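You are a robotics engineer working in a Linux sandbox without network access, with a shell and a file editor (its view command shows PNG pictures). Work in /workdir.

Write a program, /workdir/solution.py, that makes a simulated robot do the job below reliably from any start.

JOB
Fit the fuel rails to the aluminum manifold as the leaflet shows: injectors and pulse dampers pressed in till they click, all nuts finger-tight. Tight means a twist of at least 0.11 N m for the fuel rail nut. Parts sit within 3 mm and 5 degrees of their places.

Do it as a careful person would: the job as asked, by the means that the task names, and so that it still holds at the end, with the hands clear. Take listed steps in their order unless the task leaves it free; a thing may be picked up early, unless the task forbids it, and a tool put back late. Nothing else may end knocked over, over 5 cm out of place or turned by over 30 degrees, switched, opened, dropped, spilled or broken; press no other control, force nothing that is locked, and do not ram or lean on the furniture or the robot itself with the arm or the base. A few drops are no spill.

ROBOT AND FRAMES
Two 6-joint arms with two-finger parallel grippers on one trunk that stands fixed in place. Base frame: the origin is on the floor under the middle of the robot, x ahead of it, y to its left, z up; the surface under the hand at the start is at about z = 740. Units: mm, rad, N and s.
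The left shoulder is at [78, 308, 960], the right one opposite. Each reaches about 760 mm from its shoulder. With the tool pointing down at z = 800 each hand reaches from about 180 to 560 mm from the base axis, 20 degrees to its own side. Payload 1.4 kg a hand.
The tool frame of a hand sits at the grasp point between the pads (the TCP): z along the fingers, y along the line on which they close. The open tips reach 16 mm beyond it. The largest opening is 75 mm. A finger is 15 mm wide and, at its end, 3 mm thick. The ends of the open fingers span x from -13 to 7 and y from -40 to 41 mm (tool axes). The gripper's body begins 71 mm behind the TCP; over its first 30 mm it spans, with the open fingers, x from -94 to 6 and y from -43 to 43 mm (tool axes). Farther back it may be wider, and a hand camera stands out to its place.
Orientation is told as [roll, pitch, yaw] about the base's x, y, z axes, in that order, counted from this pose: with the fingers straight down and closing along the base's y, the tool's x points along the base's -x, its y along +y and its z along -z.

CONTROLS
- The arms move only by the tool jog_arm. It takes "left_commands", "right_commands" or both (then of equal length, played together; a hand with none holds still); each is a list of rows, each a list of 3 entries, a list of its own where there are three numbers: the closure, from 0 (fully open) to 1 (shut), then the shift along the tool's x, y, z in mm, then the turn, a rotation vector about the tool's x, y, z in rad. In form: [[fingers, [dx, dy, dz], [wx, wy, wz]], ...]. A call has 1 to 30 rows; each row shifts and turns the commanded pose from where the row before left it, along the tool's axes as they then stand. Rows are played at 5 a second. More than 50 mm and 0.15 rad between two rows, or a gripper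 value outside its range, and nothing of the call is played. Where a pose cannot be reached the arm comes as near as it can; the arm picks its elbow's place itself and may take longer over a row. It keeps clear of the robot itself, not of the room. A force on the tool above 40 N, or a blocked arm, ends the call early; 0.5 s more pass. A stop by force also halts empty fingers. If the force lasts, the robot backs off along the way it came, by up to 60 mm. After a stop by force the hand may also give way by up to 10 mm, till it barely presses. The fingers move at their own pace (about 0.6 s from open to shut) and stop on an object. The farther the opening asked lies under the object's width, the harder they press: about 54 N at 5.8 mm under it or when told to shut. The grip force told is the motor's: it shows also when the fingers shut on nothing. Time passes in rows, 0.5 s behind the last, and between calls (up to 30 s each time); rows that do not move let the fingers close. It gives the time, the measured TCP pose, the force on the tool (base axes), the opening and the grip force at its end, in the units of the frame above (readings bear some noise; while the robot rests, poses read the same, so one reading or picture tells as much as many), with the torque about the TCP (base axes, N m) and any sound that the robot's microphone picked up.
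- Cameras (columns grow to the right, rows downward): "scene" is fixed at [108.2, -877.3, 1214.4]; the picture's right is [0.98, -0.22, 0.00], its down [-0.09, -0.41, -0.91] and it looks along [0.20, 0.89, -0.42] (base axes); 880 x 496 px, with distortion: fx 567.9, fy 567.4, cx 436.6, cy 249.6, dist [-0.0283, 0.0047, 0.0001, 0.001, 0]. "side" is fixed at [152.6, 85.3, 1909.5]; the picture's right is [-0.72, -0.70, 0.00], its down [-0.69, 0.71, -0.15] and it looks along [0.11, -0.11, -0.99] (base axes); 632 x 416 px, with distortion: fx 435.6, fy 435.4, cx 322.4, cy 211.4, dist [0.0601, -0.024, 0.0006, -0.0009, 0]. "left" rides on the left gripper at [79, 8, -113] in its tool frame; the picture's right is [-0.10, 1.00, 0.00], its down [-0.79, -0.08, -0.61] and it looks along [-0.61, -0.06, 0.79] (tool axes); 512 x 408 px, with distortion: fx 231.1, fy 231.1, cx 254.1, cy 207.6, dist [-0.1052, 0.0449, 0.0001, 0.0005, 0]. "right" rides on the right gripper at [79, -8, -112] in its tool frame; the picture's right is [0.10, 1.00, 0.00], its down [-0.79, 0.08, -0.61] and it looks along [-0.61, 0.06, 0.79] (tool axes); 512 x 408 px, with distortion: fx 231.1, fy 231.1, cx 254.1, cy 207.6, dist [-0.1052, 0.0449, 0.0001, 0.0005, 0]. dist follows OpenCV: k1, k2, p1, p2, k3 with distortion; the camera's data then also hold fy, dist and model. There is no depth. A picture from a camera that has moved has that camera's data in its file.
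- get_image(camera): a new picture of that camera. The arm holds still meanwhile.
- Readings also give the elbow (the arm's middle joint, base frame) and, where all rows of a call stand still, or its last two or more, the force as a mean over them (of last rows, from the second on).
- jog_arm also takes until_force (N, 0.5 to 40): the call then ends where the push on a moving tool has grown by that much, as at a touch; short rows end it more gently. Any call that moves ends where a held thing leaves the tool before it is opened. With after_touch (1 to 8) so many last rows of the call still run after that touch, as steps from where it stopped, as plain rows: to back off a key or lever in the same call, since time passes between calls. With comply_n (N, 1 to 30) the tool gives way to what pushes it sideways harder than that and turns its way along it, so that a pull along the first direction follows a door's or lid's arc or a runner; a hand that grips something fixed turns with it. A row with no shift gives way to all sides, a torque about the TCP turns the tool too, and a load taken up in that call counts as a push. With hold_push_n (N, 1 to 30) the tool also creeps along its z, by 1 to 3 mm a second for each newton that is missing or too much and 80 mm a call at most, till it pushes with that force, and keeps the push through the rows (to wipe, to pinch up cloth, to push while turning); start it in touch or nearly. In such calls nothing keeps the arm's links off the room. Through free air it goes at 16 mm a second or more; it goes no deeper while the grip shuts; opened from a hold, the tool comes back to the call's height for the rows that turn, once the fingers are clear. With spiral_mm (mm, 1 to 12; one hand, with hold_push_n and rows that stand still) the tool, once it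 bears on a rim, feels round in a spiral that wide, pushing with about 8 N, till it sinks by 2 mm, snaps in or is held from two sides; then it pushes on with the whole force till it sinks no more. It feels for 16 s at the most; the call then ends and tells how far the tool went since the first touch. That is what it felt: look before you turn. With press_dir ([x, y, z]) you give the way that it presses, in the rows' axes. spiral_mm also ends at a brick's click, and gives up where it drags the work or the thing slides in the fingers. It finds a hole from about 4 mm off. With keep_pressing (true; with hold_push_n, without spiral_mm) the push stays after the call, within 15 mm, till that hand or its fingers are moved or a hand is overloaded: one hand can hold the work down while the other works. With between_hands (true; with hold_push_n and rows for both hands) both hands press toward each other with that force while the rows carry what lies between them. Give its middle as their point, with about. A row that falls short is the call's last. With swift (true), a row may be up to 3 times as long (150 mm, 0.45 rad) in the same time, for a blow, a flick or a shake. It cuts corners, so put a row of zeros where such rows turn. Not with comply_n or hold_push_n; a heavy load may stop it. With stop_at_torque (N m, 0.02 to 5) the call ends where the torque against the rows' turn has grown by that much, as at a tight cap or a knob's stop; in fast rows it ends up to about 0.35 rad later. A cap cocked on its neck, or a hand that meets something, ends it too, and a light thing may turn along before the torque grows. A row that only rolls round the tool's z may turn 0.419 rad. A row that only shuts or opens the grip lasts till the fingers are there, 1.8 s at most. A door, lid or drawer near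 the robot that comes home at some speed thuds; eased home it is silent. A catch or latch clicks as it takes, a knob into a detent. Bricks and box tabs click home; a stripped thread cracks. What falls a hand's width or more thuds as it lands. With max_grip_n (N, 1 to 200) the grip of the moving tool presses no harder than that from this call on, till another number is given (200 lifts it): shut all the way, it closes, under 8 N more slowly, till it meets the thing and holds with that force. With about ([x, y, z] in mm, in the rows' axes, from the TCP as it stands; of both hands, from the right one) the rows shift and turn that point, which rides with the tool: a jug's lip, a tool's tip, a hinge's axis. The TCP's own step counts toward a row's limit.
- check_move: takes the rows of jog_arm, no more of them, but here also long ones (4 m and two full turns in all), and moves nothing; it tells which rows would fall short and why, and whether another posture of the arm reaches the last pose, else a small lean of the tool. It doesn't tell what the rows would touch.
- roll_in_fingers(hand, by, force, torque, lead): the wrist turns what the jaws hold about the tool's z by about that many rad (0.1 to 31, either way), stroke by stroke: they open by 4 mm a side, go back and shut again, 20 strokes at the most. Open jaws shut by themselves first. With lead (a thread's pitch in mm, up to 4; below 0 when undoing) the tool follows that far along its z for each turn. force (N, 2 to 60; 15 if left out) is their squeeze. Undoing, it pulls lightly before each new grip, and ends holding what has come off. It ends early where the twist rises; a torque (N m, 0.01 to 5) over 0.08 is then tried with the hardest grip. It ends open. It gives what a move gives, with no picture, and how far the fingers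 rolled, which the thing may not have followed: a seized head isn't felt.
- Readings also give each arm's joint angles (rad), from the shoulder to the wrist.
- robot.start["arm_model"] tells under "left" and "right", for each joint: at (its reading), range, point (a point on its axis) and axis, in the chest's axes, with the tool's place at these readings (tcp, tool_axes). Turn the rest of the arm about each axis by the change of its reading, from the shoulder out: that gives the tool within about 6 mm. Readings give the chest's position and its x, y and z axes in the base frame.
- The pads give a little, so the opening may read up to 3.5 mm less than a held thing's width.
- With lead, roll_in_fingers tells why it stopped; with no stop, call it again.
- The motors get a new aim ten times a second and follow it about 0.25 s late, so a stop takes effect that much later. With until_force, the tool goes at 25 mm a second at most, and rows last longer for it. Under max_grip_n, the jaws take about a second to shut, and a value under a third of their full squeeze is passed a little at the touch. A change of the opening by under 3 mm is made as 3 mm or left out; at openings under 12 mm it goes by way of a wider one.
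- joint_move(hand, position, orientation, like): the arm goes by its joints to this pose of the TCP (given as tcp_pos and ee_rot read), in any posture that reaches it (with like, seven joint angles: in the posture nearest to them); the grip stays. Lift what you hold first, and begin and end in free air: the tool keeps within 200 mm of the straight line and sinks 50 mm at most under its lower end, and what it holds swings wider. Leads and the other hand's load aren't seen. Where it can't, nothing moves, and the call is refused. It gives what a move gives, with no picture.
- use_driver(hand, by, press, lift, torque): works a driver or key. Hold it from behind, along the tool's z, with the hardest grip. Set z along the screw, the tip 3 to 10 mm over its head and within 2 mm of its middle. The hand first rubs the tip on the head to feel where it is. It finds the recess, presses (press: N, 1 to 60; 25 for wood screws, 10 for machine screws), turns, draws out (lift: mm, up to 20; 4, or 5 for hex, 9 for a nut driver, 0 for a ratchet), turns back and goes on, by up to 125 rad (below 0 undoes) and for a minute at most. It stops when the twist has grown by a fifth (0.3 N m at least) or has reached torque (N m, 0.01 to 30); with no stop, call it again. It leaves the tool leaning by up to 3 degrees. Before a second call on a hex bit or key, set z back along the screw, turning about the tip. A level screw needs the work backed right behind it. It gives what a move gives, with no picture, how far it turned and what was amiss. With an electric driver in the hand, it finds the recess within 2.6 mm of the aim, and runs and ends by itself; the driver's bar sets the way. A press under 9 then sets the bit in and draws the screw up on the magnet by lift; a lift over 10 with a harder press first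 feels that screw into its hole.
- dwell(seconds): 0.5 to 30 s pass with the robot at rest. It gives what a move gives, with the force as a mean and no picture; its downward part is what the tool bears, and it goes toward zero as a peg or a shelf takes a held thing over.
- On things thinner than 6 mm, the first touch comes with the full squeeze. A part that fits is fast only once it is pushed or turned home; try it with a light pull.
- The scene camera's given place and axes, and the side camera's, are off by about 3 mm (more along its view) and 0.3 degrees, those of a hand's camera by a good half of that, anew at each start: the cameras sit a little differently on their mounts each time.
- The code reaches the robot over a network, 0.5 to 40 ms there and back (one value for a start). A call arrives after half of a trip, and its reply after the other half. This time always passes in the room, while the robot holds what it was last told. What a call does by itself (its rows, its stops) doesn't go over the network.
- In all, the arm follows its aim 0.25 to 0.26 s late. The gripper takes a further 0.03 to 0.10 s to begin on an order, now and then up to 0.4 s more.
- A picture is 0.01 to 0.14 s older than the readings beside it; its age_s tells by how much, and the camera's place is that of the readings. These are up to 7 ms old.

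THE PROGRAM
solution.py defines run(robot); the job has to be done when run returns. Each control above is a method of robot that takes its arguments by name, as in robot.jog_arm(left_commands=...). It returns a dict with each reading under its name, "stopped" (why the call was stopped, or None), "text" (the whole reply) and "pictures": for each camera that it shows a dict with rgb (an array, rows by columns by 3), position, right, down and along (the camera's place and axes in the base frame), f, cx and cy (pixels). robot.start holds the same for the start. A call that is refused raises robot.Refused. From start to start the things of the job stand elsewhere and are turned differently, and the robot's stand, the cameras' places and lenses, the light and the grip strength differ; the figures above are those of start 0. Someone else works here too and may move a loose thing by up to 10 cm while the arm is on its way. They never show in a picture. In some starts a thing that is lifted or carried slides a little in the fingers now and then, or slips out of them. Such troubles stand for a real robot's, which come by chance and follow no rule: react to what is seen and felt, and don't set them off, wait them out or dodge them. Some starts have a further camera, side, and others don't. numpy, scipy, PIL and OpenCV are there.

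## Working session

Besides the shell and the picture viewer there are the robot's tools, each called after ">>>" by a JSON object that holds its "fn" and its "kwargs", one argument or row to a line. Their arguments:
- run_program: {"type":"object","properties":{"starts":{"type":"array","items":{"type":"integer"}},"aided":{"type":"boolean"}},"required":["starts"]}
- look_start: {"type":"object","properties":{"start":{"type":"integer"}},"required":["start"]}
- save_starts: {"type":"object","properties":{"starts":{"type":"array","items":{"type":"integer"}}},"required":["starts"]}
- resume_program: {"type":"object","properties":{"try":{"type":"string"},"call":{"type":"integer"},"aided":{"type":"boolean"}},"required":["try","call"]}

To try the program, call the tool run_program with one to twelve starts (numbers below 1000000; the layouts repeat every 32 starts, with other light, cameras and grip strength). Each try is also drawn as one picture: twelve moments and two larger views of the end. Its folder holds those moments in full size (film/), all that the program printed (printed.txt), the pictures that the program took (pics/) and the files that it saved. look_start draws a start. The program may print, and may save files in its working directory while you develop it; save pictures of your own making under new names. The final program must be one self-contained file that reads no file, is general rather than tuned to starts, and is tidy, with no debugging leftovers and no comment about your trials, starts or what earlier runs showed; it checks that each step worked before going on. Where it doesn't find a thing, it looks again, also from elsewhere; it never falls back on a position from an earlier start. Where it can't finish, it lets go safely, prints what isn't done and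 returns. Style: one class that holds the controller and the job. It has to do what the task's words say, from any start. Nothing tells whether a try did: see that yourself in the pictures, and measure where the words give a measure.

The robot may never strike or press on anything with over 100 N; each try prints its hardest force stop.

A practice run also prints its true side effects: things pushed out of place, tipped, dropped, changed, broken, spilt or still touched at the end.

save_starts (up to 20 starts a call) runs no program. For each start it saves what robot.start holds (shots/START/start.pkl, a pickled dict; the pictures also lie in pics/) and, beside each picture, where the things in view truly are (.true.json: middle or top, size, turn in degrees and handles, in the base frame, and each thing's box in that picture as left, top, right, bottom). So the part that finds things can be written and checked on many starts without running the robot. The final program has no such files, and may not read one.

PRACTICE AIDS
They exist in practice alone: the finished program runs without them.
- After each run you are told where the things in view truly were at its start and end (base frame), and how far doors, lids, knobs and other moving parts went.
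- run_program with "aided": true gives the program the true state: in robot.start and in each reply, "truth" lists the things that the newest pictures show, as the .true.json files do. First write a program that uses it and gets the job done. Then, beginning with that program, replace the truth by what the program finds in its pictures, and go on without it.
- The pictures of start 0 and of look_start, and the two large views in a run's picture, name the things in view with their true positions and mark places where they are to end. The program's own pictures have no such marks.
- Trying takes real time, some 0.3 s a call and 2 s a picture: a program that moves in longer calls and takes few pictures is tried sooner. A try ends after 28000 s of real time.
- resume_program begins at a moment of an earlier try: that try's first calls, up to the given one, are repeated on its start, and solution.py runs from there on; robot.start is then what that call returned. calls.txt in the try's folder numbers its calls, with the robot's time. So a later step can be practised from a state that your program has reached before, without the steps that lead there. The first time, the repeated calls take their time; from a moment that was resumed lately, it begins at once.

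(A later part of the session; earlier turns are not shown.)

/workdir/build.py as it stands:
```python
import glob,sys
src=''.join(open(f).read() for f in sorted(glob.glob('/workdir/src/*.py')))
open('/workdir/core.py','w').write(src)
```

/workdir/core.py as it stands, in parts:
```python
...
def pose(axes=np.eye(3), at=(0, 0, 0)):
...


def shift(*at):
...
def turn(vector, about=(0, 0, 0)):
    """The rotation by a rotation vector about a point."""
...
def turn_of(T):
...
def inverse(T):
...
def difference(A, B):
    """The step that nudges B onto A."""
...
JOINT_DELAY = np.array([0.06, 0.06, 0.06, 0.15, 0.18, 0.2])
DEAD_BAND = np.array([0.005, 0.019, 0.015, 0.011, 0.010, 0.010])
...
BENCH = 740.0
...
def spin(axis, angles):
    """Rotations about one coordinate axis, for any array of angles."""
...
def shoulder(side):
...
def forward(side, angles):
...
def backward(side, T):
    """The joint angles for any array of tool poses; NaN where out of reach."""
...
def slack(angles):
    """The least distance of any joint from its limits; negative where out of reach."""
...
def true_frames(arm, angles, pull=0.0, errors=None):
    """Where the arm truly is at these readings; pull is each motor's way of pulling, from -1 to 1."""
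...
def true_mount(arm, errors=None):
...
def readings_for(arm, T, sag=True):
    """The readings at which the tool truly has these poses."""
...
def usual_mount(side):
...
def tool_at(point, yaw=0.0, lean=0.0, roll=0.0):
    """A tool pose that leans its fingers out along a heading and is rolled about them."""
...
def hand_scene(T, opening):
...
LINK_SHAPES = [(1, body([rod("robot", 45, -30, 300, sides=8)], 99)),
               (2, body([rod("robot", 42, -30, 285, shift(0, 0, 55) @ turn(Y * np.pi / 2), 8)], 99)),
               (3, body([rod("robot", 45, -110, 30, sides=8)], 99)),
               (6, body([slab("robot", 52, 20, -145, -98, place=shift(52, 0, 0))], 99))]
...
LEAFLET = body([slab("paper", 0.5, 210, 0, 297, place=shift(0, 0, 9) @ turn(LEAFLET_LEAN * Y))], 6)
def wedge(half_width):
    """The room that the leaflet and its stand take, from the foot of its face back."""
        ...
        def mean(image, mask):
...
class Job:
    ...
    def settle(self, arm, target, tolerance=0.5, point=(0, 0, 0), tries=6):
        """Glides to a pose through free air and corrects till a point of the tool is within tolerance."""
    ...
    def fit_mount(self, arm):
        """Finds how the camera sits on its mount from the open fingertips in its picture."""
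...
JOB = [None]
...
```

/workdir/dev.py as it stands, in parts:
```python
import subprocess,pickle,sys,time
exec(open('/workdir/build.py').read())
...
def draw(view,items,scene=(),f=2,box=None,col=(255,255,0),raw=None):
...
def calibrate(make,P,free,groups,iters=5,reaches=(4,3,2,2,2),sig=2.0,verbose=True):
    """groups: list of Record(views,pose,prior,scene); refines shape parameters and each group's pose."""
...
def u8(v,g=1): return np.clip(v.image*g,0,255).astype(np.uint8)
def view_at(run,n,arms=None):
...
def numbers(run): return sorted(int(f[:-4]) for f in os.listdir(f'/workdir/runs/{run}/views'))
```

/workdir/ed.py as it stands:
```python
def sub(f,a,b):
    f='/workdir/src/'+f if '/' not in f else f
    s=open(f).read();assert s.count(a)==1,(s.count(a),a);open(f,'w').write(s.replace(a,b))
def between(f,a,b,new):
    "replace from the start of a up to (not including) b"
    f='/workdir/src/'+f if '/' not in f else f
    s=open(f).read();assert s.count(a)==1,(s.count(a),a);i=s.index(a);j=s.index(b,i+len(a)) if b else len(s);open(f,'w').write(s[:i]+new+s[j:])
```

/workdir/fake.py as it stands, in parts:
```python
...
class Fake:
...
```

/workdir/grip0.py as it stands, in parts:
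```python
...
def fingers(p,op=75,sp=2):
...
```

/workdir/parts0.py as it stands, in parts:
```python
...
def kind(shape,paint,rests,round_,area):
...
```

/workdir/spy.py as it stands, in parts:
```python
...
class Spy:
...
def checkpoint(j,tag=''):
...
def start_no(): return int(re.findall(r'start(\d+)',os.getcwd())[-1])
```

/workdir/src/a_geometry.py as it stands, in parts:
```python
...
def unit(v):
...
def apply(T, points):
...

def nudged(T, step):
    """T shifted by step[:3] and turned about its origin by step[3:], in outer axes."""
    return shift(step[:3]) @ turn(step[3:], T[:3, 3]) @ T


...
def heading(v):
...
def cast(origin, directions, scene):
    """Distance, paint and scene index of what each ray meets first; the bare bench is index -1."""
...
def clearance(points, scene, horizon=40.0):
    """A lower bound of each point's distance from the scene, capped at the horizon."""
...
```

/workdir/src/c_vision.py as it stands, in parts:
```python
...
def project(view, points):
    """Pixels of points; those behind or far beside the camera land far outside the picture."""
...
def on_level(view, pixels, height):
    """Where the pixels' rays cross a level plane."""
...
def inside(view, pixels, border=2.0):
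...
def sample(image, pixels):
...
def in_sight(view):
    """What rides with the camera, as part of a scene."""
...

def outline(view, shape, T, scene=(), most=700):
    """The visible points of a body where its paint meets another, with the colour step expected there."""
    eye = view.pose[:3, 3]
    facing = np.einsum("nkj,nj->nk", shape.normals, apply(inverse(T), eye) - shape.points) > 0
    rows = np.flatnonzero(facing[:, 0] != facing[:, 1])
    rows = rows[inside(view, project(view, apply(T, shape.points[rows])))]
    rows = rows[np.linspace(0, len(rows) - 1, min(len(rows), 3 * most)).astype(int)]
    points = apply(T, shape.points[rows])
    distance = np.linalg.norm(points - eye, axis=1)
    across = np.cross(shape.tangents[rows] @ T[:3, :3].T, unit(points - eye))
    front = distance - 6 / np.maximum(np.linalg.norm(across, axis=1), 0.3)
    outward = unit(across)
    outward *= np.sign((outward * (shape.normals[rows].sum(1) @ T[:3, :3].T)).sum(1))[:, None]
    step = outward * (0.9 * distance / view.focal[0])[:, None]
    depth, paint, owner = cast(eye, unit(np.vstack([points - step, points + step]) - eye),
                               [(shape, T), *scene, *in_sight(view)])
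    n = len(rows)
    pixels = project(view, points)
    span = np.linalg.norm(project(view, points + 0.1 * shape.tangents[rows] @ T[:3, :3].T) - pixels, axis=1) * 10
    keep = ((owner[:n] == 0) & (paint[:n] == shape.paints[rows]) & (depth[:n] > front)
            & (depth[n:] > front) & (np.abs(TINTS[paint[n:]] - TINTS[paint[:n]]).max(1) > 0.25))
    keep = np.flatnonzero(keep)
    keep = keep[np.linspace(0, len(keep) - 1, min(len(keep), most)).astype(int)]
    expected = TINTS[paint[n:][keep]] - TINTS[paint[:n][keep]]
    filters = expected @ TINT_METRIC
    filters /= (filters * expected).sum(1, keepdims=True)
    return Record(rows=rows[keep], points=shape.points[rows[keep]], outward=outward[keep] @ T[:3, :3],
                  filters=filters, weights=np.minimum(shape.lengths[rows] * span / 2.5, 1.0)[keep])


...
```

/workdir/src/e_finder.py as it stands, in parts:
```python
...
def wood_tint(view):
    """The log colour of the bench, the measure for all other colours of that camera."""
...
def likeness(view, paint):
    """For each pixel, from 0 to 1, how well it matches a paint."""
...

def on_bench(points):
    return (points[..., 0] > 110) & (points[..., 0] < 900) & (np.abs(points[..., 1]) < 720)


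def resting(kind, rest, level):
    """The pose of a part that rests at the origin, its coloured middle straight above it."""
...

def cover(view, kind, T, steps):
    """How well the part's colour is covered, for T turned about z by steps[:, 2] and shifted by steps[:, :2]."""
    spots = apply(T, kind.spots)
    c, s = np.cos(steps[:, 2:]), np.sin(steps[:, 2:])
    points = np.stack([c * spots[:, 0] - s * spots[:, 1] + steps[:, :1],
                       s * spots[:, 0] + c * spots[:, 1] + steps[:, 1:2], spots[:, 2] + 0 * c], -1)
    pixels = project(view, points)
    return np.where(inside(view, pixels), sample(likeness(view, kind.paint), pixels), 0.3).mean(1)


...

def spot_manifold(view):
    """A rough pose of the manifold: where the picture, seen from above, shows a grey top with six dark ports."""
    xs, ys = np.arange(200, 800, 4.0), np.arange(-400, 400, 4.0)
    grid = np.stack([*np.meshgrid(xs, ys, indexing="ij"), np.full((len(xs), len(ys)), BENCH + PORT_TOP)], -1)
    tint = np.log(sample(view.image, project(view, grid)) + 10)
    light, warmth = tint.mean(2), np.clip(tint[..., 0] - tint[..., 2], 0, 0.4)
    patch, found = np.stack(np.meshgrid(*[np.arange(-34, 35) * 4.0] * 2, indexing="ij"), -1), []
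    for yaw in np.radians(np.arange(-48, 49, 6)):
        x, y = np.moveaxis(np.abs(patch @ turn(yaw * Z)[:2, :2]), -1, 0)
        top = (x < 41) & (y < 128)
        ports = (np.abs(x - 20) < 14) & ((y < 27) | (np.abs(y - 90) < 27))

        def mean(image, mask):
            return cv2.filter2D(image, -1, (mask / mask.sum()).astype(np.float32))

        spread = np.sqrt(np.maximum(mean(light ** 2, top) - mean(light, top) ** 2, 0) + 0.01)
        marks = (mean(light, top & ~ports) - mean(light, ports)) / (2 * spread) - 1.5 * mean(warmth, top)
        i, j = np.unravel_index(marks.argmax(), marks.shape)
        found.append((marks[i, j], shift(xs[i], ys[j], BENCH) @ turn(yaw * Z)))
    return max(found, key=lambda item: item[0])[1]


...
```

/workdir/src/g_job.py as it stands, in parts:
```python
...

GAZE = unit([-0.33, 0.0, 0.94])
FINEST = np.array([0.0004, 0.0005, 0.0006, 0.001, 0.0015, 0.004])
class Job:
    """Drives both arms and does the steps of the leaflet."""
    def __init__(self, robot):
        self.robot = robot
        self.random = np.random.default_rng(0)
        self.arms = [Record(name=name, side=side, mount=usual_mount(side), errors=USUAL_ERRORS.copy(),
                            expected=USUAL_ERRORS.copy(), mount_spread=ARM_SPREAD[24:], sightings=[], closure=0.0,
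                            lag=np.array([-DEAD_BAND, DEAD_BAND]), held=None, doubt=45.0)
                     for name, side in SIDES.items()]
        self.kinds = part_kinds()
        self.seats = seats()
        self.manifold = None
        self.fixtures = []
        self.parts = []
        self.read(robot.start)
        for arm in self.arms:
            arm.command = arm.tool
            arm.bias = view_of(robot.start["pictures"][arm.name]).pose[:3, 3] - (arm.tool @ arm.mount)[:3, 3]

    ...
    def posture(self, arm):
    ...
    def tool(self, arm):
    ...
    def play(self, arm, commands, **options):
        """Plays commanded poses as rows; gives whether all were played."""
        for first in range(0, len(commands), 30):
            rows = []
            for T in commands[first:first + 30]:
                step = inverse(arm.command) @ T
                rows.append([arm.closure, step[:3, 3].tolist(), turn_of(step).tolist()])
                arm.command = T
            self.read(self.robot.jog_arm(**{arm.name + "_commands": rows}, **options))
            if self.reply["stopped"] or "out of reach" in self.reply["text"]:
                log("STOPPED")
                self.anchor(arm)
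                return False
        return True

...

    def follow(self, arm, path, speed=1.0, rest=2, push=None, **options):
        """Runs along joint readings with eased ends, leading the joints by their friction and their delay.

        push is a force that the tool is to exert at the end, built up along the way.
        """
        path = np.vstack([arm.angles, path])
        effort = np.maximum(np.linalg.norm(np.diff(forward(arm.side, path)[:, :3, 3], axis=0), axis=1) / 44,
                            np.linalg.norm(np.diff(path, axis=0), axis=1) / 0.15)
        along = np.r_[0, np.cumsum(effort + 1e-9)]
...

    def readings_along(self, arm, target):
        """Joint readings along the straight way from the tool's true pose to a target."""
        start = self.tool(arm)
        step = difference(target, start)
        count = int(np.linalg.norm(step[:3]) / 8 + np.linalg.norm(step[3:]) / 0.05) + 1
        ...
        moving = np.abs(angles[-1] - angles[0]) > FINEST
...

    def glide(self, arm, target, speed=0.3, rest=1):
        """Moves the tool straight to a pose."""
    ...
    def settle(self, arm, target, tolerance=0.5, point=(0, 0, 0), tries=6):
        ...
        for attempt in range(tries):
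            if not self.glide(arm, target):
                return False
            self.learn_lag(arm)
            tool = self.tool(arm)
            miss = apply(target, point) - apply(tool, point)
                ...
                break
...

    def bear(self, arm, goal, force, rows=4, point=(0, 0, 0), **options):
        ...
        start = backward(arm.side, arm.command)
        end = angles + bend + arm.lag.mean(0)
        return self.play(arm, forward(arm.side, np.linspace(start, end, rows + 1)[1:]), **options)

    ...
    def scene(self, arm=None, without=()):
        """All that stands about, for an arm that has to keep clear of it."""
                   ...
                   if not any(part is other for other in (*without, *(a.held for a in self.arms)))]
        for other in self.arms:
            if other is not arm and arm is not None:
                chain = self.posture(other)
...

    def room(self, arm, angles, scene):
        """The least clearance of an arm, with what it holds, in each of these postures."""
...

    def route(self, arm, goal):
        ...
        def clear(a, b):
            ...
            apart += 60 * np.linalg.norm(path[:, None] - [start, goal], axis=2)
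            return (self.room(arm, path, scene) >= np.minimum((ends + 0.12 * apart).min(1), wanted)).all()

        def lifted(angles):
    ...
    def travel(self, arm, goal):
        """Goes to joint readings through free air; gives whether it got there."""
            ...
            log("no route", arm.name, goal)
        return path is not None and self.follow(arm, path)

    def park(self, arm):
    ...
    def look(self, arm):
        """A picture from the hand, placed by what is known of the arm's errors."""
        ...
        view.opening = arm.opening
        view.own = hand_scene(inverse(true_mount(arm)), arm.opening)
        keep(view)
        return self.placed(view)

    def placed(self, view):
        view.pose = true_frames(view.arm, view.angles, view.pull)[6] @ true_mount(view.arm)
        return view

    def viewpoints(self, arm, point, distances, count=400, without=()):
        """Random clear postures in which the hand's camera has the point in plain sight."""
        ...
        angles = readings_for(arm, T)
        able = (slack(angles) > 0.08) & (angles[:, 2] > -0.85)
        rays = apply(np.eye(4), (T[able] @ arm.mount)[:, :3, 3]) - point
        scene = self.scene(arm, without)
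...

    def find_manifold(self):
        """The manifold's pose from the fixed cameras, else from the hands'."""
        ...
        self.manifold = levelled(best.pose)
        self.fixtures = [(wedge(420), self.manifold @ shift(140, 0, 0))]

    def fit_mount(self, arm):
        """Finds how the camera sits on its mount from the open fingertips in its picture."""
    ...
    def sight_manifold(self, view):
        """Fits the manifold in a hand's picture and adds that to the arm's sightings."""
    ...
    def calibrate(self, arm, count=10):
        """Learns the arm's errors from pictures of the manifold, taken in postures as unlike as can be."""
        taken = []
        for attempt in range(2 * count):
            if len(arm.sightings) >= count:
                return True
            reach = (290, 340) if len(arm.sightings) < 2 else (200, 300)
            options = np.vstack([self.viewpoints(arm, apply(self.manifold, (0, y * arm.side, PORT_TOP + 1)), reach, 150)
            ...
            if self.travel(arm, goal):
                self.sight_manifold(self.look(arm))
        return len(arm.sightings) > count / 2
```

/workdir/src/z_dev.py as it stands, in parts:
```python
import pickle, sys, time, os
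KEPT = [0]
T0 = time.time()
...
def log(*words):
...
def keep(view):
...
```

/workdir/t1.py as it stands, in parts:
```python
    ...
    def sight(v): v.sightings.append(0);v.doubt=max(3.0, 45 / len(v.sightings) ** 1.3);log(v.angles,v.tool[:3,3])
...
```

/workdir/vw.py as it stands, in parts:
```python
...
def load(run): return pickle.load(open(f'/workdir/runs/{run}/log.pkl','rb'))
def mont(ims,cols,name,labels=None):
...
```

```bash
cd /workdir && export OMP_NUM_THREADS=1 && python - <<'E'
from dev import *
D=pickle.load(open('runs/011_start0/D.pkl','rb'))
A=np.array([d[1] for d in D]);J=np.array([d[2] for d in D]);C=np.array([d[0][-1] for d in D])
np.set_printoptions(precision=4)
print(A[0],J[0],A[50],J[50])
for k,jj in enumerate((0,1,3,4,5,6)):
    for s in (1,-1):
        d=A[:,k]-s*J[:,jj];
        if d.std()<.03: print(k,jj,s,d[:44].mean(),d[44:].mean(),d[:44].std(),d[44:].std())
E
cat kin0.py | head -30
```

```text
[-0.1084  0.0849  0.6264 -0.9924 -0.0415  0.3892] [0.108 0.086 0.    2.197 0.578 1.531 0.389] [-0.1745  0.2773  0.3604 -1.42   -0.0467  0.4194] [0.175 0.278 0.    1.93  0.152 1.525 0.421]
0 0 -1 -0.0001995770849462729 -3.645767089237937e-05 0.000798254254821327 0.0008017419625345234
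1 1 1 0.00021529873516864956 -6.113267726649955e-05 0.0009192380219193018 0.0008191208508047561
2 3 1 -1.5708531522611424 -1.570787255276248 0.0010377041868942912 0.0010832499373246162
3 4 1 -1.57069409222187 -1.5706615568260238 0.0009140397041396451 0.0013722047504974022
4 5 1 -1.5710321469043793 -1.5707638874974277 0.0009210717300640852 0.0012372402176368592
5 6 1 4.0829024893257714e-05 -0.000133378584455302 0.0007654335403917001 0.0008762108657878284
import pickle,numpy as np
np.set_printoptions(precision=3,suppress=True,linewidth=150)
from scipy.spatial.transform import Rotation as Rot
def poe(m,q):
    R=np.eye(3);t=np.zeros(3);pts=[];axs=[]
    for i in range(7):
        a=np.array(m['axis'][i]);p=np.array(m['point'][i])
        pts.append(R@p+t);axs.append(R@a)
        if i==2: continue
        Ri=Rot.from_rotvec(a/np.linalg.norm(a)*(q[i]-m['at'][i])).as_matrix()
        t=R@(p-Ri@p)+t;R=R@Ri
    return np.array(pts),np.array(axs),R@m['tcp']+t,R@np.array(m['tool_axes']).T
for h in ('left','right'):
    A=[]
    for i in range(32):
        s=pickle.load(open(f'shots/{i}/start.pkl','rb'))
        m=s['arm_model'][h]
        p,a,t,R=poe(m,[0,0,0,np.pi/2,np.pi/2,np.pi/2,0])
        A.append(np.r_[p.ravel(),a.ravel(),t,R.ravel()])
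    A=np.array(A);M=A.mean(0)
    print(h,A.std(0).max());print(M[:21].reshape(7,3));print(M[21:42].reshape(7,3));print(M[42:45]);print(M[45:].reshape(3,3))
R0=np.diag([-1.,1,-1])
for h in ('left','right'):
  for i in range(4):
    s=pickle.load(open(f'shots/{i}/start.pkl','rb'))
    R=Rot.from_euler('xyz',s[h+'_ee_rot']).as_matrix()@R0
    p=s['pictures'][h]
    print(h,R.T@(p['position']-s[h+'_tcp_pos']),(R.T@np.array([p['right'],p['down'],p['along']]).T).T.ravel(),p['cx'],p['cy'],p['dist'])
```

```bash
cd /workdir && export OMP_NUM_THREADS=1 && python - <<'E'
from dev import *
D=pickle.load(open('runs/011_start0/D.pkl','rb'))
np.set_printoptions(precision=1)
for S in (D[:24],D[44:68]):
  for name,f in (('H0',lambda T,d,w:T@shift(d)@turn(w)),('H1',lambda T,d,w:T@turn(w)@shift(d)),('H2',lambda T,d,w:T@turn(w/2)@shift(d)@turn(w/2))):
    c=forward(1,S[0][0][-1]);T=c.copy();out=[]
    for qs,a,jj in S[1:]:
        for U in forward(1,qs):
            s=inverse(c)@U;c=U;T=f(T,s[:3,3],turn_of(s))
        out.append(np.r_[(a-backward(1,T))*1000,difference(forward(1,a),T)*[1,1,1,1000,1000,1000]])
    out=np.array(out);print(name,out.std(0))
    if name=='H0': print(out[:,6:].T)
E
```

```text
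H0 [4.6 4.  3.8 3.9 2.3 5.4 1.  1.4 0.8 2.3 2.2 2.3]
[[  2.9   1.3   1.8   2.    1.8   1.8   1.2   1.2   1.3   0.3   0.3  -0.1   1.1  -0.4   0.3   0.6   0.2   0.3   0.8  -1.2  -0.1  -0.3  -0.8]
 [ -2.3  -2.7  -3.2  -1.9  -2.7  -2.9  -3.1  -2.3  -3.4  -4.2  -4.2  -3.8  -4.7  -5.2  -5.4  -6.2  -5.9  -4.9  -5.4  -6.5  -5.7  -6.6  -5.7]
 [  7.2   5.4   7.5   6.8   6.1   6.7   6.1   6.8   6.9   6.6   6.8   6.6   8.3   6.    6.8   7.6   8.    7.2   7.8   8.5   7.6   7.4   8.5]
 [ -7.   -6.6  -7.9  -7.6  -9.6  -8.7  -8.7  -7.8  -7.9 -10.3  -8.9  -9.9  -7.7  -9.3  -8.9  -8.4 -14.3 -12.5 -15.6 -11.8 -12.4  -9.  -11.2]
 [-17.  -11.6 -14.6 -12.9 -14.8 -12.7 -12.4 -14.1 -17.3 -16.  -16.3 -15.8 -14.9 -12.3 -11.9 -12.2  -9.8 -15.6 -10.1 -12.6 -11.9 -10.2 -16.2]
 [-25.5 -23.  -25.6 -21.7 -22.2 -19.1 -26.1 -18.5 -22.7 -21.2 -21.1 -18.4 -17.  -22.8 -19.5 -21.5 -23.6 -21.6 -23.9 -22.4 -22.4 -21.5 -22.5]]
H1 [ 4.2 77.2 46.5 30.5  2.3  4.9 16.6  3.1  6.1  2.3  2.2  2.3]
H2 [ 4.3 36.3 25.1 11.3  2.3  5.1  7.9  2.2  2.9  2.3  2.2  2.3]
H0 [2.2 2.9 3.5 4.4 2.7 2.1 0.9 0.8 1.2 2.1 2.6 1.6]
[[ -1.9  -2.   -0.8  -1.1  -3.5  -3.3  -2.1  -1.2  -1.1  -1.1  -2.   -1.9  -1.4  -1.5  -0.9  -3.9  -2.   -3.1  -2.3  -2.1  -1.7  -3.2  -3.5]
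 [ -6.1  -6.3  -5.7  -7.2  -6.9  -7.5  -6.9  -6.4  -5.2  -5.9  -6.1  -7.2  -5.5  -6.3  -5.6  -6.3  -6.7  -5.7  -4.9  -5.   -4.7  -4.9  -5.2]
 [ 12.   10.3  12.4  12.3  10.4  11.4  13.1  13.2  12.9  14.2  12.9  13.7  13.9  13.2  15.4  13.   13.7  14.   13.7  13.8  14.3  13.4  13.4]
 [ -4.   -3.7  -4.3  -2.1   0.6  -5.   -1.9   0.8  -1.1  -1.4  -2.8  -0.4   0.9  -0.5  -0.6   1.    0.4   0.3   1.4   2.   -5.   -0.2  -0.1]
 [-14.8 -11.4 -17.1 -18.3 -11.3 -16.2 -16.9 -18.2 -17.9 -21.3 -16.5 -18.8 -19.  -18.7 -19.3 -12.7 -17.3 -15.2 -14.2 -13.8 -14.5 -14.8 -14.2]
 [-24.9 -23.7 -21.9 -23.5 -25.6 -23.4 -24.4 -19.5 -21.7 -25.  -25.7 -20.3 -23.3 -24.6 -23.1 -24.6 -24.4 -25.8 -22.9 -23.4 -22.4 -22.3 -24.7]]
H1 [ 9.7 91.9 98.7  8.5  6.6  7.6 24.7  1.2  2.   2.1  2.6  1.6]
H2 [ 5.1 43.8 52.9 10.1  3.8  4.4 12.2  0.6  1.   2.1  2.6  1.6]
```

```bash
cd /workdir && export OMP_NUM_THREADS=1 && python - <<'E'
from dev import *
import os
D=pickle.load(open('runs/011_start0/D.pkl','rb'))
np.set_printoptions(precision=1)
for S in (D[:24],D[44:68]):
  for name,f in (('H0',lambda T,d,w:T@shift(d)@turn(w)),('r1',lambda T,d,w:T@shift(d.round())@turn(w)),('r.1',lambda T,d,w:T@shift(d.round(1))@turn(w.round(3))),('r.5',lambda T,d,w:T@shift((d*2).round()/2)@turn(w)),('w.01',lambda T,d,w:T@shift(d)@turn(w.round(2))),('eul',lambda T,d,w:T@shift(d)@pose(Rotation.from_euler('xyz',w).as_matrix()))):
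    c=forward(1,S[0][0][-1]);T=c.copy();out=[]
    for qs,a,jj in S[1:]:
        for U in forward(1,qs):
            s=inverse(c)@U;c=U;T=f(T,s[:3,3],turn_of(s))
        out.append(np.r_[(a-backward(1,T))*1000,difference(forward(1,a),T)*[1,1,1,1000,1000,1000]])
    out=np.array(out);print(name,out.std(0)[6:],np.diff(out,axis=0).std(0)[6:]/1.41)
np.set_printoptions(precision=2)
for n in sorted(int(f[:-4]) for f in os.listdir('runs/011_start0/views')):
    d=pickle.load(open(f'runs/011_start0/views/{n}.pkl','rb'));print(n,difference(d['pose'],forward(d['side'],d['angles'])@usual_mount(d['side']))*[1,1,1,1e3,1e3,1e3])
E
sed -n 60,64p runs/011_start0/calls.txt | cut -c1-700
```

```text
H0 [1.  1.4 0.8 2.3 2.2 2.3] [0.6 0.5 0.7 1.5 2.1 2.3]
r1 [2.5 2.4 2.4 2.3 2.2 2.3] [0.9 0.6 0.9 1.5 2.1 2.3]
r.1 [0.6 0.7 0.6 8.7 3.5 4.6] [0.5 0.5 0.7 1.8 2.1 2.4]
r.5 [3.7 5.4 0.9 2.3 2.2 2.3] [0.7 0.7 0.8 1.5 2.1 2.3]
w.01 [  1.4   1.5   0.7  25.2  82.9 102.5] [ 0.6  0.5  0.7  5.7  3.7 13.3]
eul [ 1.   1.4  0.8  6.7  9.  13.3] [0.6 0.5 0.7 1.6 2.1 2.3]
H0 [0.9 0.8 1.2 2.1 2.6 1.6] [0.8 0.6 0.8 1.9 2.3 1.7]
r1 [4.4 1.5 5.6 2.1 2.6 1.6] [1.1 0.8 1.  1.9 2.3 1.7]
r.1 [0.9 0.6 0.9 9.4 7.4 7.6] [0.8 0.6 0.8 2.1 2.5 1.6]
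r.5 [2.7 2.9 2.2 2.1 2.6 1.6] [0.8 0.6 0.8 1.9 2.3 1.7]
w.01 [  1.8   1.1   1.   16.7  91.8 142.7] [0.9 0.6 0.8 5.  5.3 8.2]
eul [ 0.9  0.8  1.2  1.8  9.2 15.1] [0.8 0.6 0.8 1.9 2.3 1.7]
4 [-0.66  0.15  0.04  1.21  0.98  0.93]
6 [-0.78  0.09 -0.13  0.4   0.37  1.1 ]
8 [-1.03  0.27 -0.16  0.11 -0.16 -0.15]
10 [-0.48 -0.03 -0.01 -0.68 -0.14  1.1 ]
12 [-0.63  0.37 -0.1  -0.71  0.76 -0.36]
14 [-0.77  0.11  0.12  0.57 -0.66  0.39]
16 [-0.7   0.2  -0.32  0.1   1.43 -0.9 ]
18 [-1.02  0.12 -0.2  -0.08 -0.06  1.64]
20 [-0.84  0.25 -0.09 -1.36  0.11  1.31]
22 [-0.94 -0.25 -0.17  0.61  0.5   1.64]
25 [ 0.76 -0.22  0.06 -0.27  0.05  0.69]
27 [ 0.63  0.11  0.26 -0.61  0.33  1.12]
29 [ 0.45  0.02 -0.1  -0.41 -0.26  0.49]
31 [ 0.7   0.24  0.13 -0.08  0.04  0.85]
33 [ 0.68  0.22  0.19 -0.79 -0.13  0.77]
35 [ 0.63  0.18 -0.09  0.2   0.06  0.78]
37 [ 1.14  0.28  0.07 -0.75  0.85  1.1 ]
39 [ 0.74  0.46 -0.12 -1.    0.68 -0.67]
41 [ 0.54 -0.1   0.23  0.26  0.86  0.55]
43 [ 0.82  0.06 -0.01 -0.94 -0.34  0.91]
60 141.3 s jog_arm
61 143.8 s jog_arm
62 146.1 s jog_arm
63 148.5 s jog_arm
64 150.8 s jog_arm
```

```bash
cd /workdir && export OMP_NUM_THREADS=1 && sed -i 's/^import subprocess,pickle,sys,time/import subprocess,pickle,sys,time,os/' dev.py && python - <<'E'
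from dev import *
r='011_start0';N=numbers(r);mont([u8(view_at(r,n)) for n in N[1::2][:9]],3,'a',N[1::2])
E
```

```text
(no output)
```

View /workdir/v/a.png

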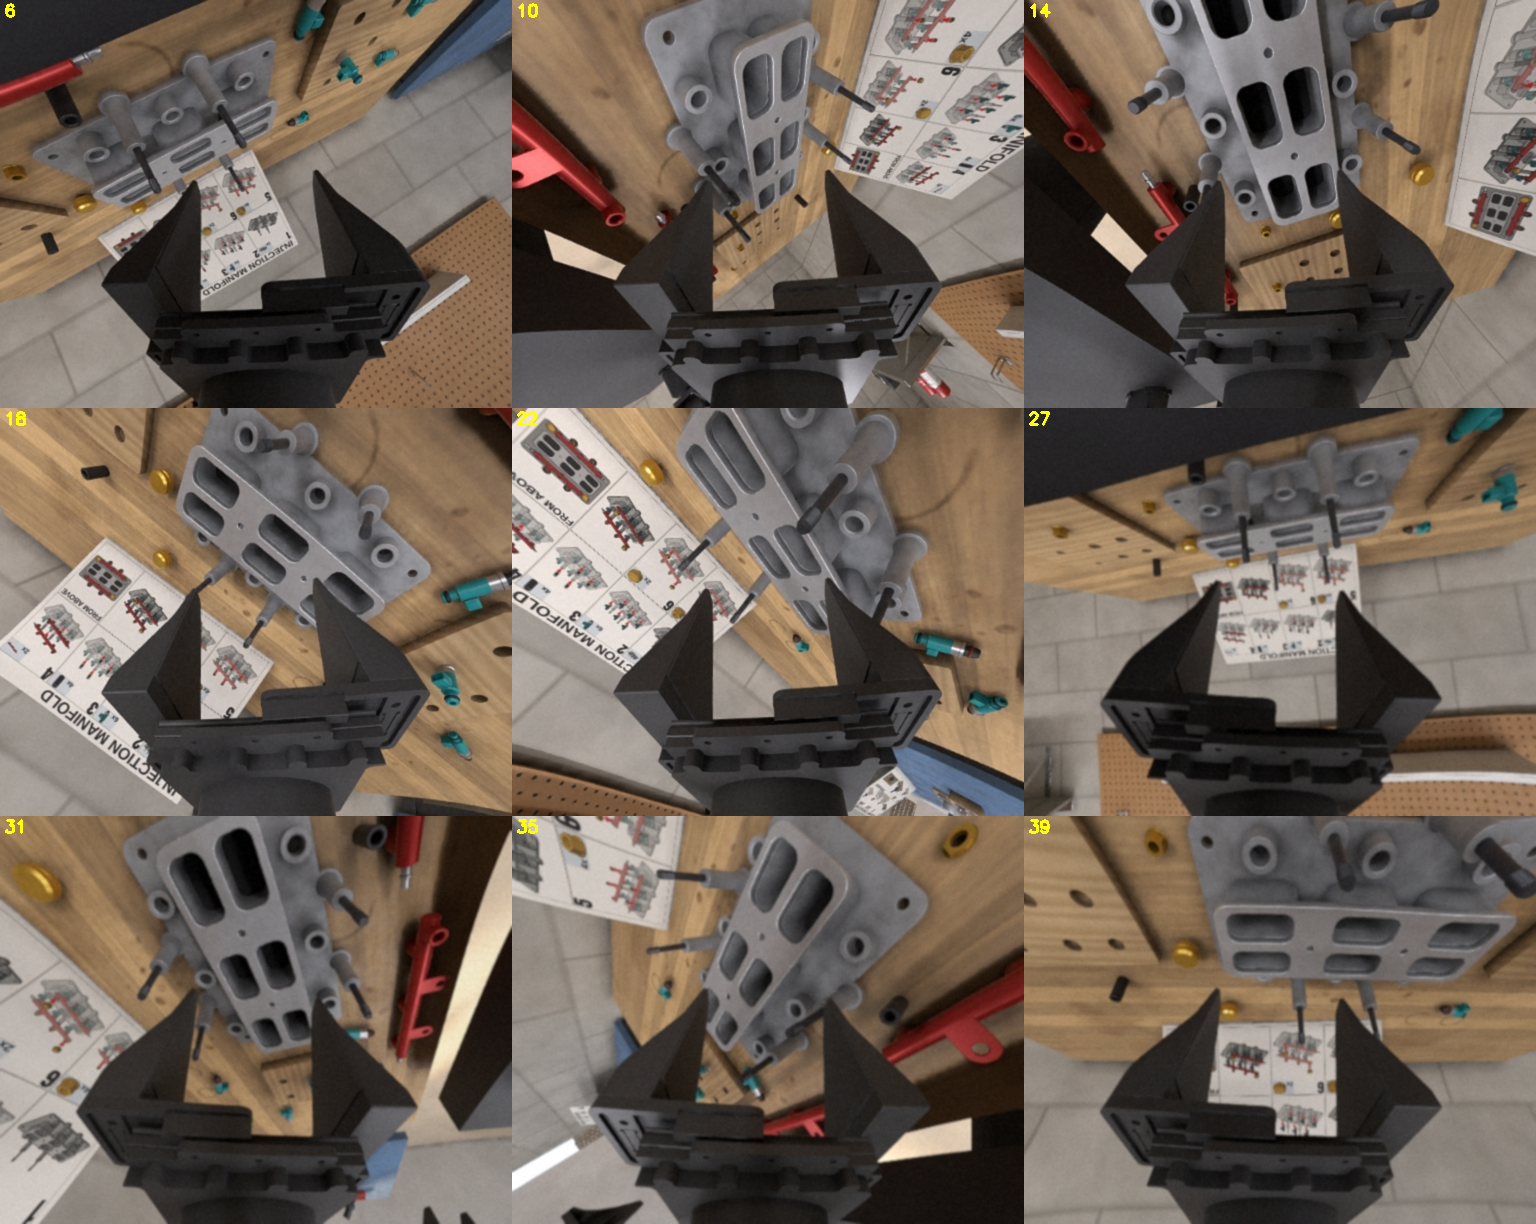

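```bash
cd /workdir && export OMP_NUM_THREADS=1
python - <<'E'
from ed import *
sub('g_job.py','''                rows.append([arm.closure, step[:3, 3].tolist(), turn_of(step).tolist()])
                arm.command = T
''','''                move, twist = step[:3, 3].round(1), turn_of(step).round(4)
                rows.append([arm.closure, move.tolist(), twist.tolist()])
                arm.command = arm.command @ shift(move) @ turn(twist)
''')
sub('g_job.py','lag=np.array([-DEAD_BAND, DEAD_BAND]), held=None','droop=np.zeros(6), friction=DEAD_BAND.copy(), held=None')
between('g_job.py','    def follow(','    def readings_along','''    def follow(self, arm, path, speed=1.0, rest=1, **options):
        """Runs along joint readings with eased ends, leading the joints by their friction and their delay."""
        path = np.vstack([arm.angles, path])
        effort = np.maximum(np.linalg.norm(np.diff(forward(arm.side, path)[:, :3, 3], axis=0), axis=1) / 44,
                            np.linalg.norm(np.diff(path, axis=0), axis=1) / 0.15)
        along = np.r_[0, np.cumsum(effort + 1e-9)]
        count = int(along[-1] / speed) + 1
        while True:
            pace = np.minimum(np.minimum(np.arange(1, count + 1), np.arange(count, 0, -1)), 3.0)
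            share = np.r_[0, np.cumsum(pace) / pace.sum(), np.ones(rest)]
            angles = np.stack([np.interp(share * along[-1], along, column) for column in path.T], 1)
            steps, ways = np.diff(angles, axis=0), [np.zeros(6)]
            for step in steps:
                ways.append(np.where(np.abs(step) > 1e-4, np.sign(step), ways[-1]))
            lead = arm.droop + arm.friction * np.array(ways[1:])
            ahead = np.vstack([steps[1:], np.zeros(6)])
            lead += 5 * JOINT_DELAY * np.sign(steps) * np.minimum(np.abs(steps), np.abs(ahead)) * (steps * ahead > 0)
            commands = forward(arm.side, angles[1:] + lead)
            rows = np.array([difference(B, A) for A, B in zip([arm.command, *commands], commands)])
            sizes = np.maximum(np.linalg.norm(rows[:, :3], axis=1) / 49, np.linalg.norm(rows[:, 3:], axis=1) / 0.148)
            if sizes[1:].max(initial=0) < 1:
                break
            count += 1 + count // 12
        first = [nudged(arm.command, rows[0] * k / (int(sizes[0]) + 1)) for k in range(1, int(sizes[0]) + 1)]
        arm.ways = ways[-1]
        return self.play(arm, first + list(commands), **options)

    def learn_lag(self, arm, before, gain):
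        """After a move through free air, takes what the joints trail by as their droop and friction."""
        trail = np.nan_to_num(backward(arm.side, arm.command) - arm.angles)
        LAGS.append((arm.side, arm.angles, arm.angles - before, arm.ways, trail, gain))
        miss = np.clip(trail - arm.droop - arm.ways * arm.friction, -0.02, 0.02)
        miss *= (arm.angles - before) * arm.ways > 0.0015
        arm.droop = arm.droop + gain * miss
        arm.friction = np.clip(arm.friction + 0.12 * arm.ways * miss, 0.3 * DEAD_BAND, 2 * DEAD_BAND)

''')
sub('g_job.py','''            if not self.glide(arm, target):
                return False
            self.learn_lag(arm)
''','''            before = arm.angles
            if not self.glide(arm, target):
                return False
            self.learn_lag(arm, before, 0.3)
''')
sub('g_job.py','arm.lag.mean(0)','arm.droop')
sub('g_job.py','''        return path is not None and self.follow(arm, path)
''','''        if path is None or not self.follow(arm, path, rest=2):
            return False
        self.learn_lag(arm, path[max(len(path) - 4, 0)], 0.3)
        return True
''')
sub('z_dev.py','KEPT = [0]','LAGS = []')
sub('g_job.py','''            return (self.room(arm, path, scene) >= np.minimum((ends + 0.12 * apart).min(1), wanted)).all()
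''','''            high = forward(arm.side, path)[:, 2, 3] >= np.minimum((points[:, 2] - 12 + 0.5 * apart).min(1), BENCH + SAFE_HEIGHT)
            return high.all() and (self.room(arm, path, scene) >= np.minimum((ends + 0.12 * apart).min(1), wanted)).all()
''')
sub('g_job.py','GAZE = unit','SAFE_HEIGHT = 105.0\nGAZE = unit')
sub('g_job.py','''        view.own = hand_scene(inverse(true_mount(arm)), arm.opening)
        keep(view)
        return self.placed(view)
''','''        self.placed(view)
        view.own = [(shape, inverse(view.pose) @ T) for shape, T in
                    hand_scene(self.tool(arm), arm.opening) + self.shapes_of(self.other(arm))]
        keep(view)
        return view
''')
between('g_job.py','''        for other in self.arms:
            if other is not arm and arm is not None:''','    def room(','''        return things + (self.shapes_of(self.other(arm)) if arm else [])

    def other(self, arm):
        return self.arms[arm is self.arms[0]]

    def shapes_of(self, arm):
        chain = self.posture(arm)
        return hand_scene(chain[6], arm.opening) + [(shape, chain[k]) for k, shape in LINK_SHAPES]

''')
sub('g_job.py','''        able = (slack(angles) > 0.08) & (angles[:, 2] > -0.85)
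''','''        able = (slack(angles) > 0.08) & (angles[:, 2] > -0.85) & (T[:, 2, 3] > BENCH + lowest)
''')
sub('g_job.py','count=400, without=()):','count=400, without=(), lowest=SAFE_HEIGHT):')
sub('g_job.py','rays = apply(np.eye(4), (T[able] @ arm.mount)[:, :3, 3]) - point','rays = (T[able] @ arm.mount)[:, :3, 3] - point')
sub('g_job.py','''        self.fixtures = [(wedge(420), self.manifold @ shift(140, 0, 0))]
''','''        self.fixtures = [(wedge(420), self.manifold @ shift(140, 0, 0))]
        return views
''')
sub('g_job.py','''        taken = []
        for attempt in range(2 * count):
            if len(arm.sightings) >= count:
                return True
''','''        taken, views = [], []
        for attempt in range(2 * count):
            if len(arm.sightings) >= count:
                break
''')
sub('g_job.py','''                self.sight_manifold(self.look(arm))
        return len(arm.sightings) > count / 2
''','''                views.append(self.look(arm))
                self.sight_manifold(views[-1])
        return [self.placed(view) for view in views]

    def find_leaflet(self, views):
        """Finds the standing leaflet by the foot of its sheet, and keeps the room behind it."""
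        ys = np.linspace(-204, 204, 28)
        paper = [(3, y, 14) for y in ys] + [(3 + 0.58 * up, y, 14 + up) for y in (-205, 205) for up in (5, 10, 15, 20)]
        bench = [(-12, y, 0) for y in ys] + [(3 + 0.58 * up, y, 14 + up) for y in (-218, 218) for up in (0, 3, 6, 9)]
        mark, T = search(views, "paper", paper, bench, self.manifold @ shift(220, 0, 0), (45, 110, 0.1), 2500)
        log("leaflet", mark, T[:2, 3], heading(T[:3, 0]))
        if mark > 0.12:
            self.fixtures = [(wedge(218), T)]

    def sweep(self, cells, enough):
        """Yields pictures from the hands till all but enough of these points of the bench have been in plain sight."""
        cells = cells[clearance(cells, self.scene()) > 0]
        for arm in self.arms:
            mine, left = cells[:, 1] * arm.side >= 0, np.ones(len(cells), bool)
            while (mine & left).sum() > enough:
                todo = cells[mine & left]
                aims = todo[self.random.integers(len(todo), size=10)]
                options = np.vstack([self.viewpoints(arm, aim, (220, 330), 120) for aim in aims])
                if not len(options):
                    break
                local = apply_all(np.linalg.inv(true_frames(arm, options)[:, 6] @ arm.mount), todo)
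                gains = well_placed(local).sum(1) / (1 + 0.25 * np.abs(options - arm.angles).max(1))
                if gains.max() < 1 or not self.travel(arm, options[gains.argmax()]):
                    break
                view = self.look(arm)
                seen = well_placed(apply(inverse(view.pose), cells)) & shown(view, cells, self.scene())
                log("sweep", arm.name, len(todo), round(gains.max()), (seen & mine & left).sum())
                yield view
                if not (seen & mine & left).any():
                    break
                left &= ~seen
            cells = cells[left]
            self.park(arm)
''')
sub('a_geometry.py','def nudged(','''def apply_all(poses, points):
    """The points under each of an array of poses."""
    return points @ np.swapaxes(poses[..., :3, :3], -1, -2) + poses[..., None, :3, 3]


def nudged(''')
sub('c_vision.py','def outline(','''def shown(view, points, scene):
    """Which of these points the view shows, with nothing of the scene before them."""
    rays = points - view.pose[:3, 3]
    depth = cast(view.pose[:3, 3], unit(rays), [*scene, *in_sight(view)])[0]
    return inside(view, project(view, points)) & (depth > np.linalg.norm(rays, axis=1) - 1)


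def well_placed(points):
    """Which points, in the axes of a hand's camera, are near it and well beside its fingers."""
    x, y = np.moveaxis(points[..., :2] / np.maximum(points[..., 2:], 1e-3), -1, 0)
    return (np.abs(x) < 1.0) & (y > -0.78) & (y < np.clip(np.abs(x) - 0.5, -0.12, 0.4)) & (
        np.linalg.norm(points, axis=-1) < 370)


def outline(''')
between('e_finder.py','def cover(','def spot_manifold','''def search(views, paint, inner, outer, T, spread, count=150):
    """The level move of T after which its inner points best show a paint and its outer points least; with its mark."""
    points = apply(T, np.vstack([inner, np.reshape(outer, (-1, 3))])) - T[:3, 3]
    weights = np.r_[np.ones(len(inner)), -np.ones(len(outer))] / len(inner)
    random, best = np.random.default_rng(0), np.zeros((1, 3))
    for scale in (1, 0.4, 0.15, 0.06) if count < 500 else (1, 0.15, 0.08, 0.04, 0.02):
        steps = np.vstack([best, best[random.integers(len(best), size=count)] + scale * random.normal(0, spread, (count, 3))])
        moved = apply_all(spin(2, steps[:, 2]), points) + T[:3, 3] + steps[:, None] * [1, 1, 0]
        marks = 0
        for view in views:
            pixels = project(view, moved)
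            marks += np.where(inside(view, pixels), sample(likeness(view, paint), pixels), 0.3) @ weights / len(views)
        best, count = steps[np.argsort(-marks)[:max(6, count // 100)]], min(count, 500)
    return marks.max(), nudged(T, np.r_[best[0, :2], 0, 0, 0, best[0, 2]])


def guesses(view, kind, pixel, levels, most=3):
    """The resting poses that best cover the patch at a pixel."""
    found = []
    for rest, level in itertools.product(kind.rests, levels):
        T = resting(kind, rest, level)
        spots = apply(T, kind.spots)
        middle = on_level(view, [pixel], spots[:, 2].mean())[0] * [1, 1, 0]
        spread = np.r_[0.5 * np.sqrt(spots[:, :2].var(0).sum()) * np.ones(2), 0.9]
        found += [search([view], kind.paint, kind.spots, [], shift(middle) @ spin(2, yaw) @ T, spread)
                  for yaw in ((0, np.pi) if abs(rest[2]) < 0.9 or not kind.round else (0,))]
    found.sort(key=lambda item: -item[0])
    return [T for mark, T in found[:most] if mark > max(0.5, found[0][0] - 0.15)]


''')
sub('e_finder.py','def on_bench(','''def bench_cells():
    return np.array([(x, y, BENCH + 24.0) for x in range(175, 770, 25) for y in range(-600, 601, 25)])


def on_bench(''')
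E
python - <<'E'
from spy import *
from fake import Fake
j=Job(Fake(0));V=j.find_manifold();r='011_start0';H=[view_at(r,n) for n in numbers(r)]
for v in V: v.wood=wood_tint(v)
t=time.time();j.find_leaflet(V);j.find_leaflet(V[:1]);j.find_leaflet(H);print(time.time()-t)
T=j.fixtures[0][1];mont([draw(v,[(LEAFLET,T)],f=1) for v in (V[0],H[3],H[9],H[13])],2,'a')
for n in range(1,32,3):
    j=Job(Fake(n));V=j.find_manifold()
    for v in V: v.wood=wood_tint(v)
    j.find_leaflet(V)
E
```

```text
   0 #0 manifold [np.float64(0.9489084576070526)] [399.9   51.43 740.  ] -0.00010015545620226309
   0 #0 leaflet 1.0000000000000002 [629.9  -29.84] 0.06912203528712776
   0 #0 leaflet 1.0000000000000002 [637.78 -24.59] 0.0897789950881089
   0 #0 leaflet 0.5516829873612652 [626.22 -31.59] 0.08738777361483735
0.7499630451202393
   0 #0 manifold [np.float64(0.6185262036522204)] [401.24 -46.98 740.  ] 0.00019035538747349984
   0 #0 leaflet 0.9987900869333924 [621.49  27.18] -0.09142355573687784
   0 #0 manifold [np.float64(0.7405877143187501)] [500.27  51.63 740.  ] -0.0021252596794594366
   0 #0 leaflet 0.9988325219989446 [753.03 128.37] 0.035012549129211076
   0 #0 manifold [np.float64(0.6270373005220756)] [393.74   2.52 740.  ] -0.0010511763915151747
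   0 #0 leaflet 0.8535140253758677 [ 616.1 -106.2] -0.04370349393166743
   0 #0 manifold [np.float64(0.7649132922193935)] [396.08 -98.02 740.  ] 0.0010943342209912134
   0 #0 leaflet 0.9779291471673383 [ 594.48 -151.75] -0.039373157166366884
   0 #0 manifold [np.float64(0.6990150197373657)] [404.07  44.17 739.99] -0.004660341807959981
   0 #0 leaflet 0.8702162204442883 [640.45 -50.2 ] -0.0603447425660131
   0 #0 manifold [np.float64(0.8305949023712837)] [501.77  -6.67 740.  ] -0.00010488236813943668
   0 #0 leaflet 0.8886461026914831 [702.93 -30.14] 0.021836604289020196
   0 #0 manifold [np.float64(0.9710959734490296)] [500.36 -96.11 740.  ] 0.0012898991311277306
   0 #0 leaflet 0.9929224107569705 [736.3  -29.69] -0.135024565824789
   0 #0 manifold [np.float64(0.6241201218311634)] [401.18  98.8  740.  ] 0.00459501724308262
   0 #0 leaflet 0.893868511594418 [611.46 179.13] 0.0017895538581992221
   0 #0 manifold [np.float64(0.9157225231745184)] [400.91 -47.9  740.  ] -4.548785436205444e-05
   0 #0 leaflet 0.9982662734627312 [660.21 -49.62] 0.00040682425304981864
   0 #0 manifold [np.float64(0.9112058561069024)] [454.56  48.59 740.  ] 0.0025113807149014437
   0 #0 leaflet 0.998081507989102 [687.93  51.99] -0.00446298082429211
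   0 #0 manifold [np.float64(0.8481770001436533)] [558.25 100.05 740.  ] 0.0019415065275423145
   0 #0 leaflet 0.9986997549939488 [767.37 144.73] -0.14027017219591476
```

View /workdir/v/a.png

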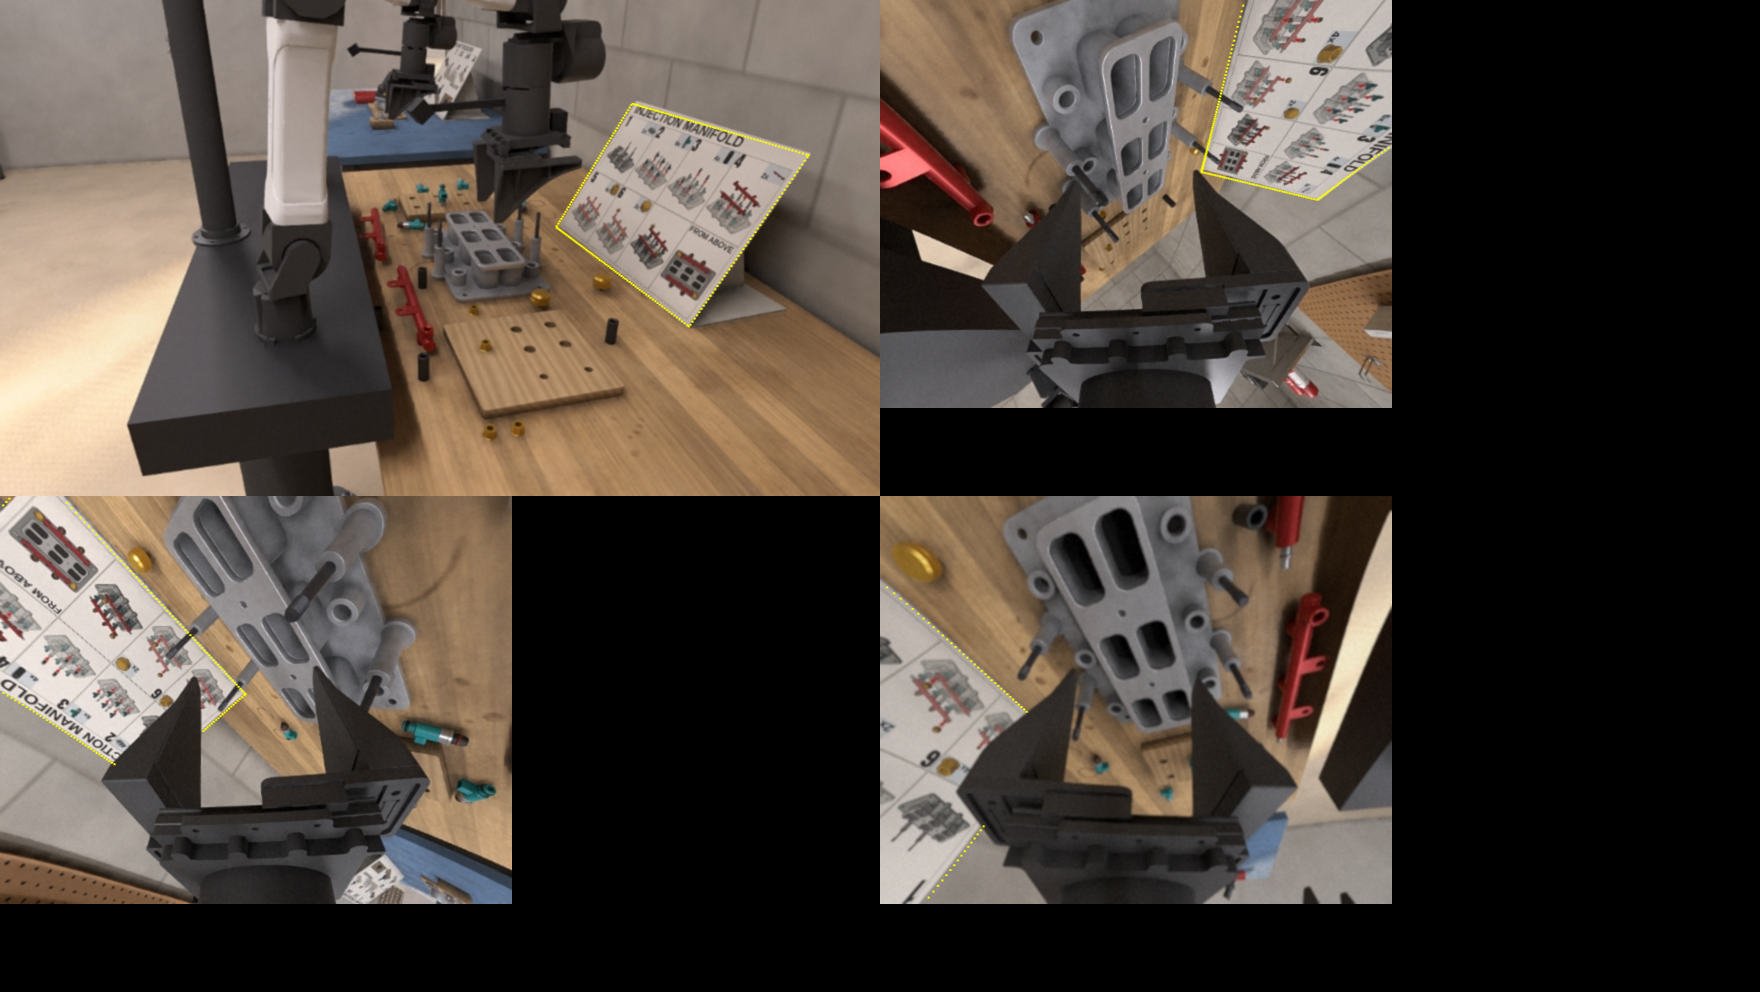

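```bash
cd /workdir && cat > exp.py <<'E'
from spy import *
def run(robot):
    j=Job(Spy(robot));core.JOB[0]=j
    try:
        V=j.find_manifold()
        for v in V: v.wood=wood_tint(v)
        for a in j.arms: j.fit_mount(a);j.park(a)
        for a in j.arms: V+=j.calibrate(a)[::2];j.park(a)
        j.find_leaflet(V);del V
        log('SWEEP')
        for v in j.sweep(bench_cells(),25): pass
        checkpoint(j);log(time.process_time())
        a=j.arms[start_no()%2];rng=np.random.default_rng(1)
        for p,lean in (((350,250*a.side,860),.2),((520,200*a.side,900),.7)):
            T=tool_at(p,heading(np.array(p)-shoulder(a.side)),lean,.4);j.travel(a,readings_for(a,T))
            for k in range(2):
                log('A');T2=nudged(T,np.r_[rng.normal(0,3,3),rng.normal(0,.02,3)]);j.settle(a,T2,.8)
                log('down');j.settle(a,shift(0,0,-15)@T2,.8);log('down');j.settle(a,shift(0,0,-30)@T2,.8)
    except Exception: traceback.print_exc()
    pickle.dump(core.LAGS,open('lags.pkl','wb'))
E
```

```text
(no output)
```

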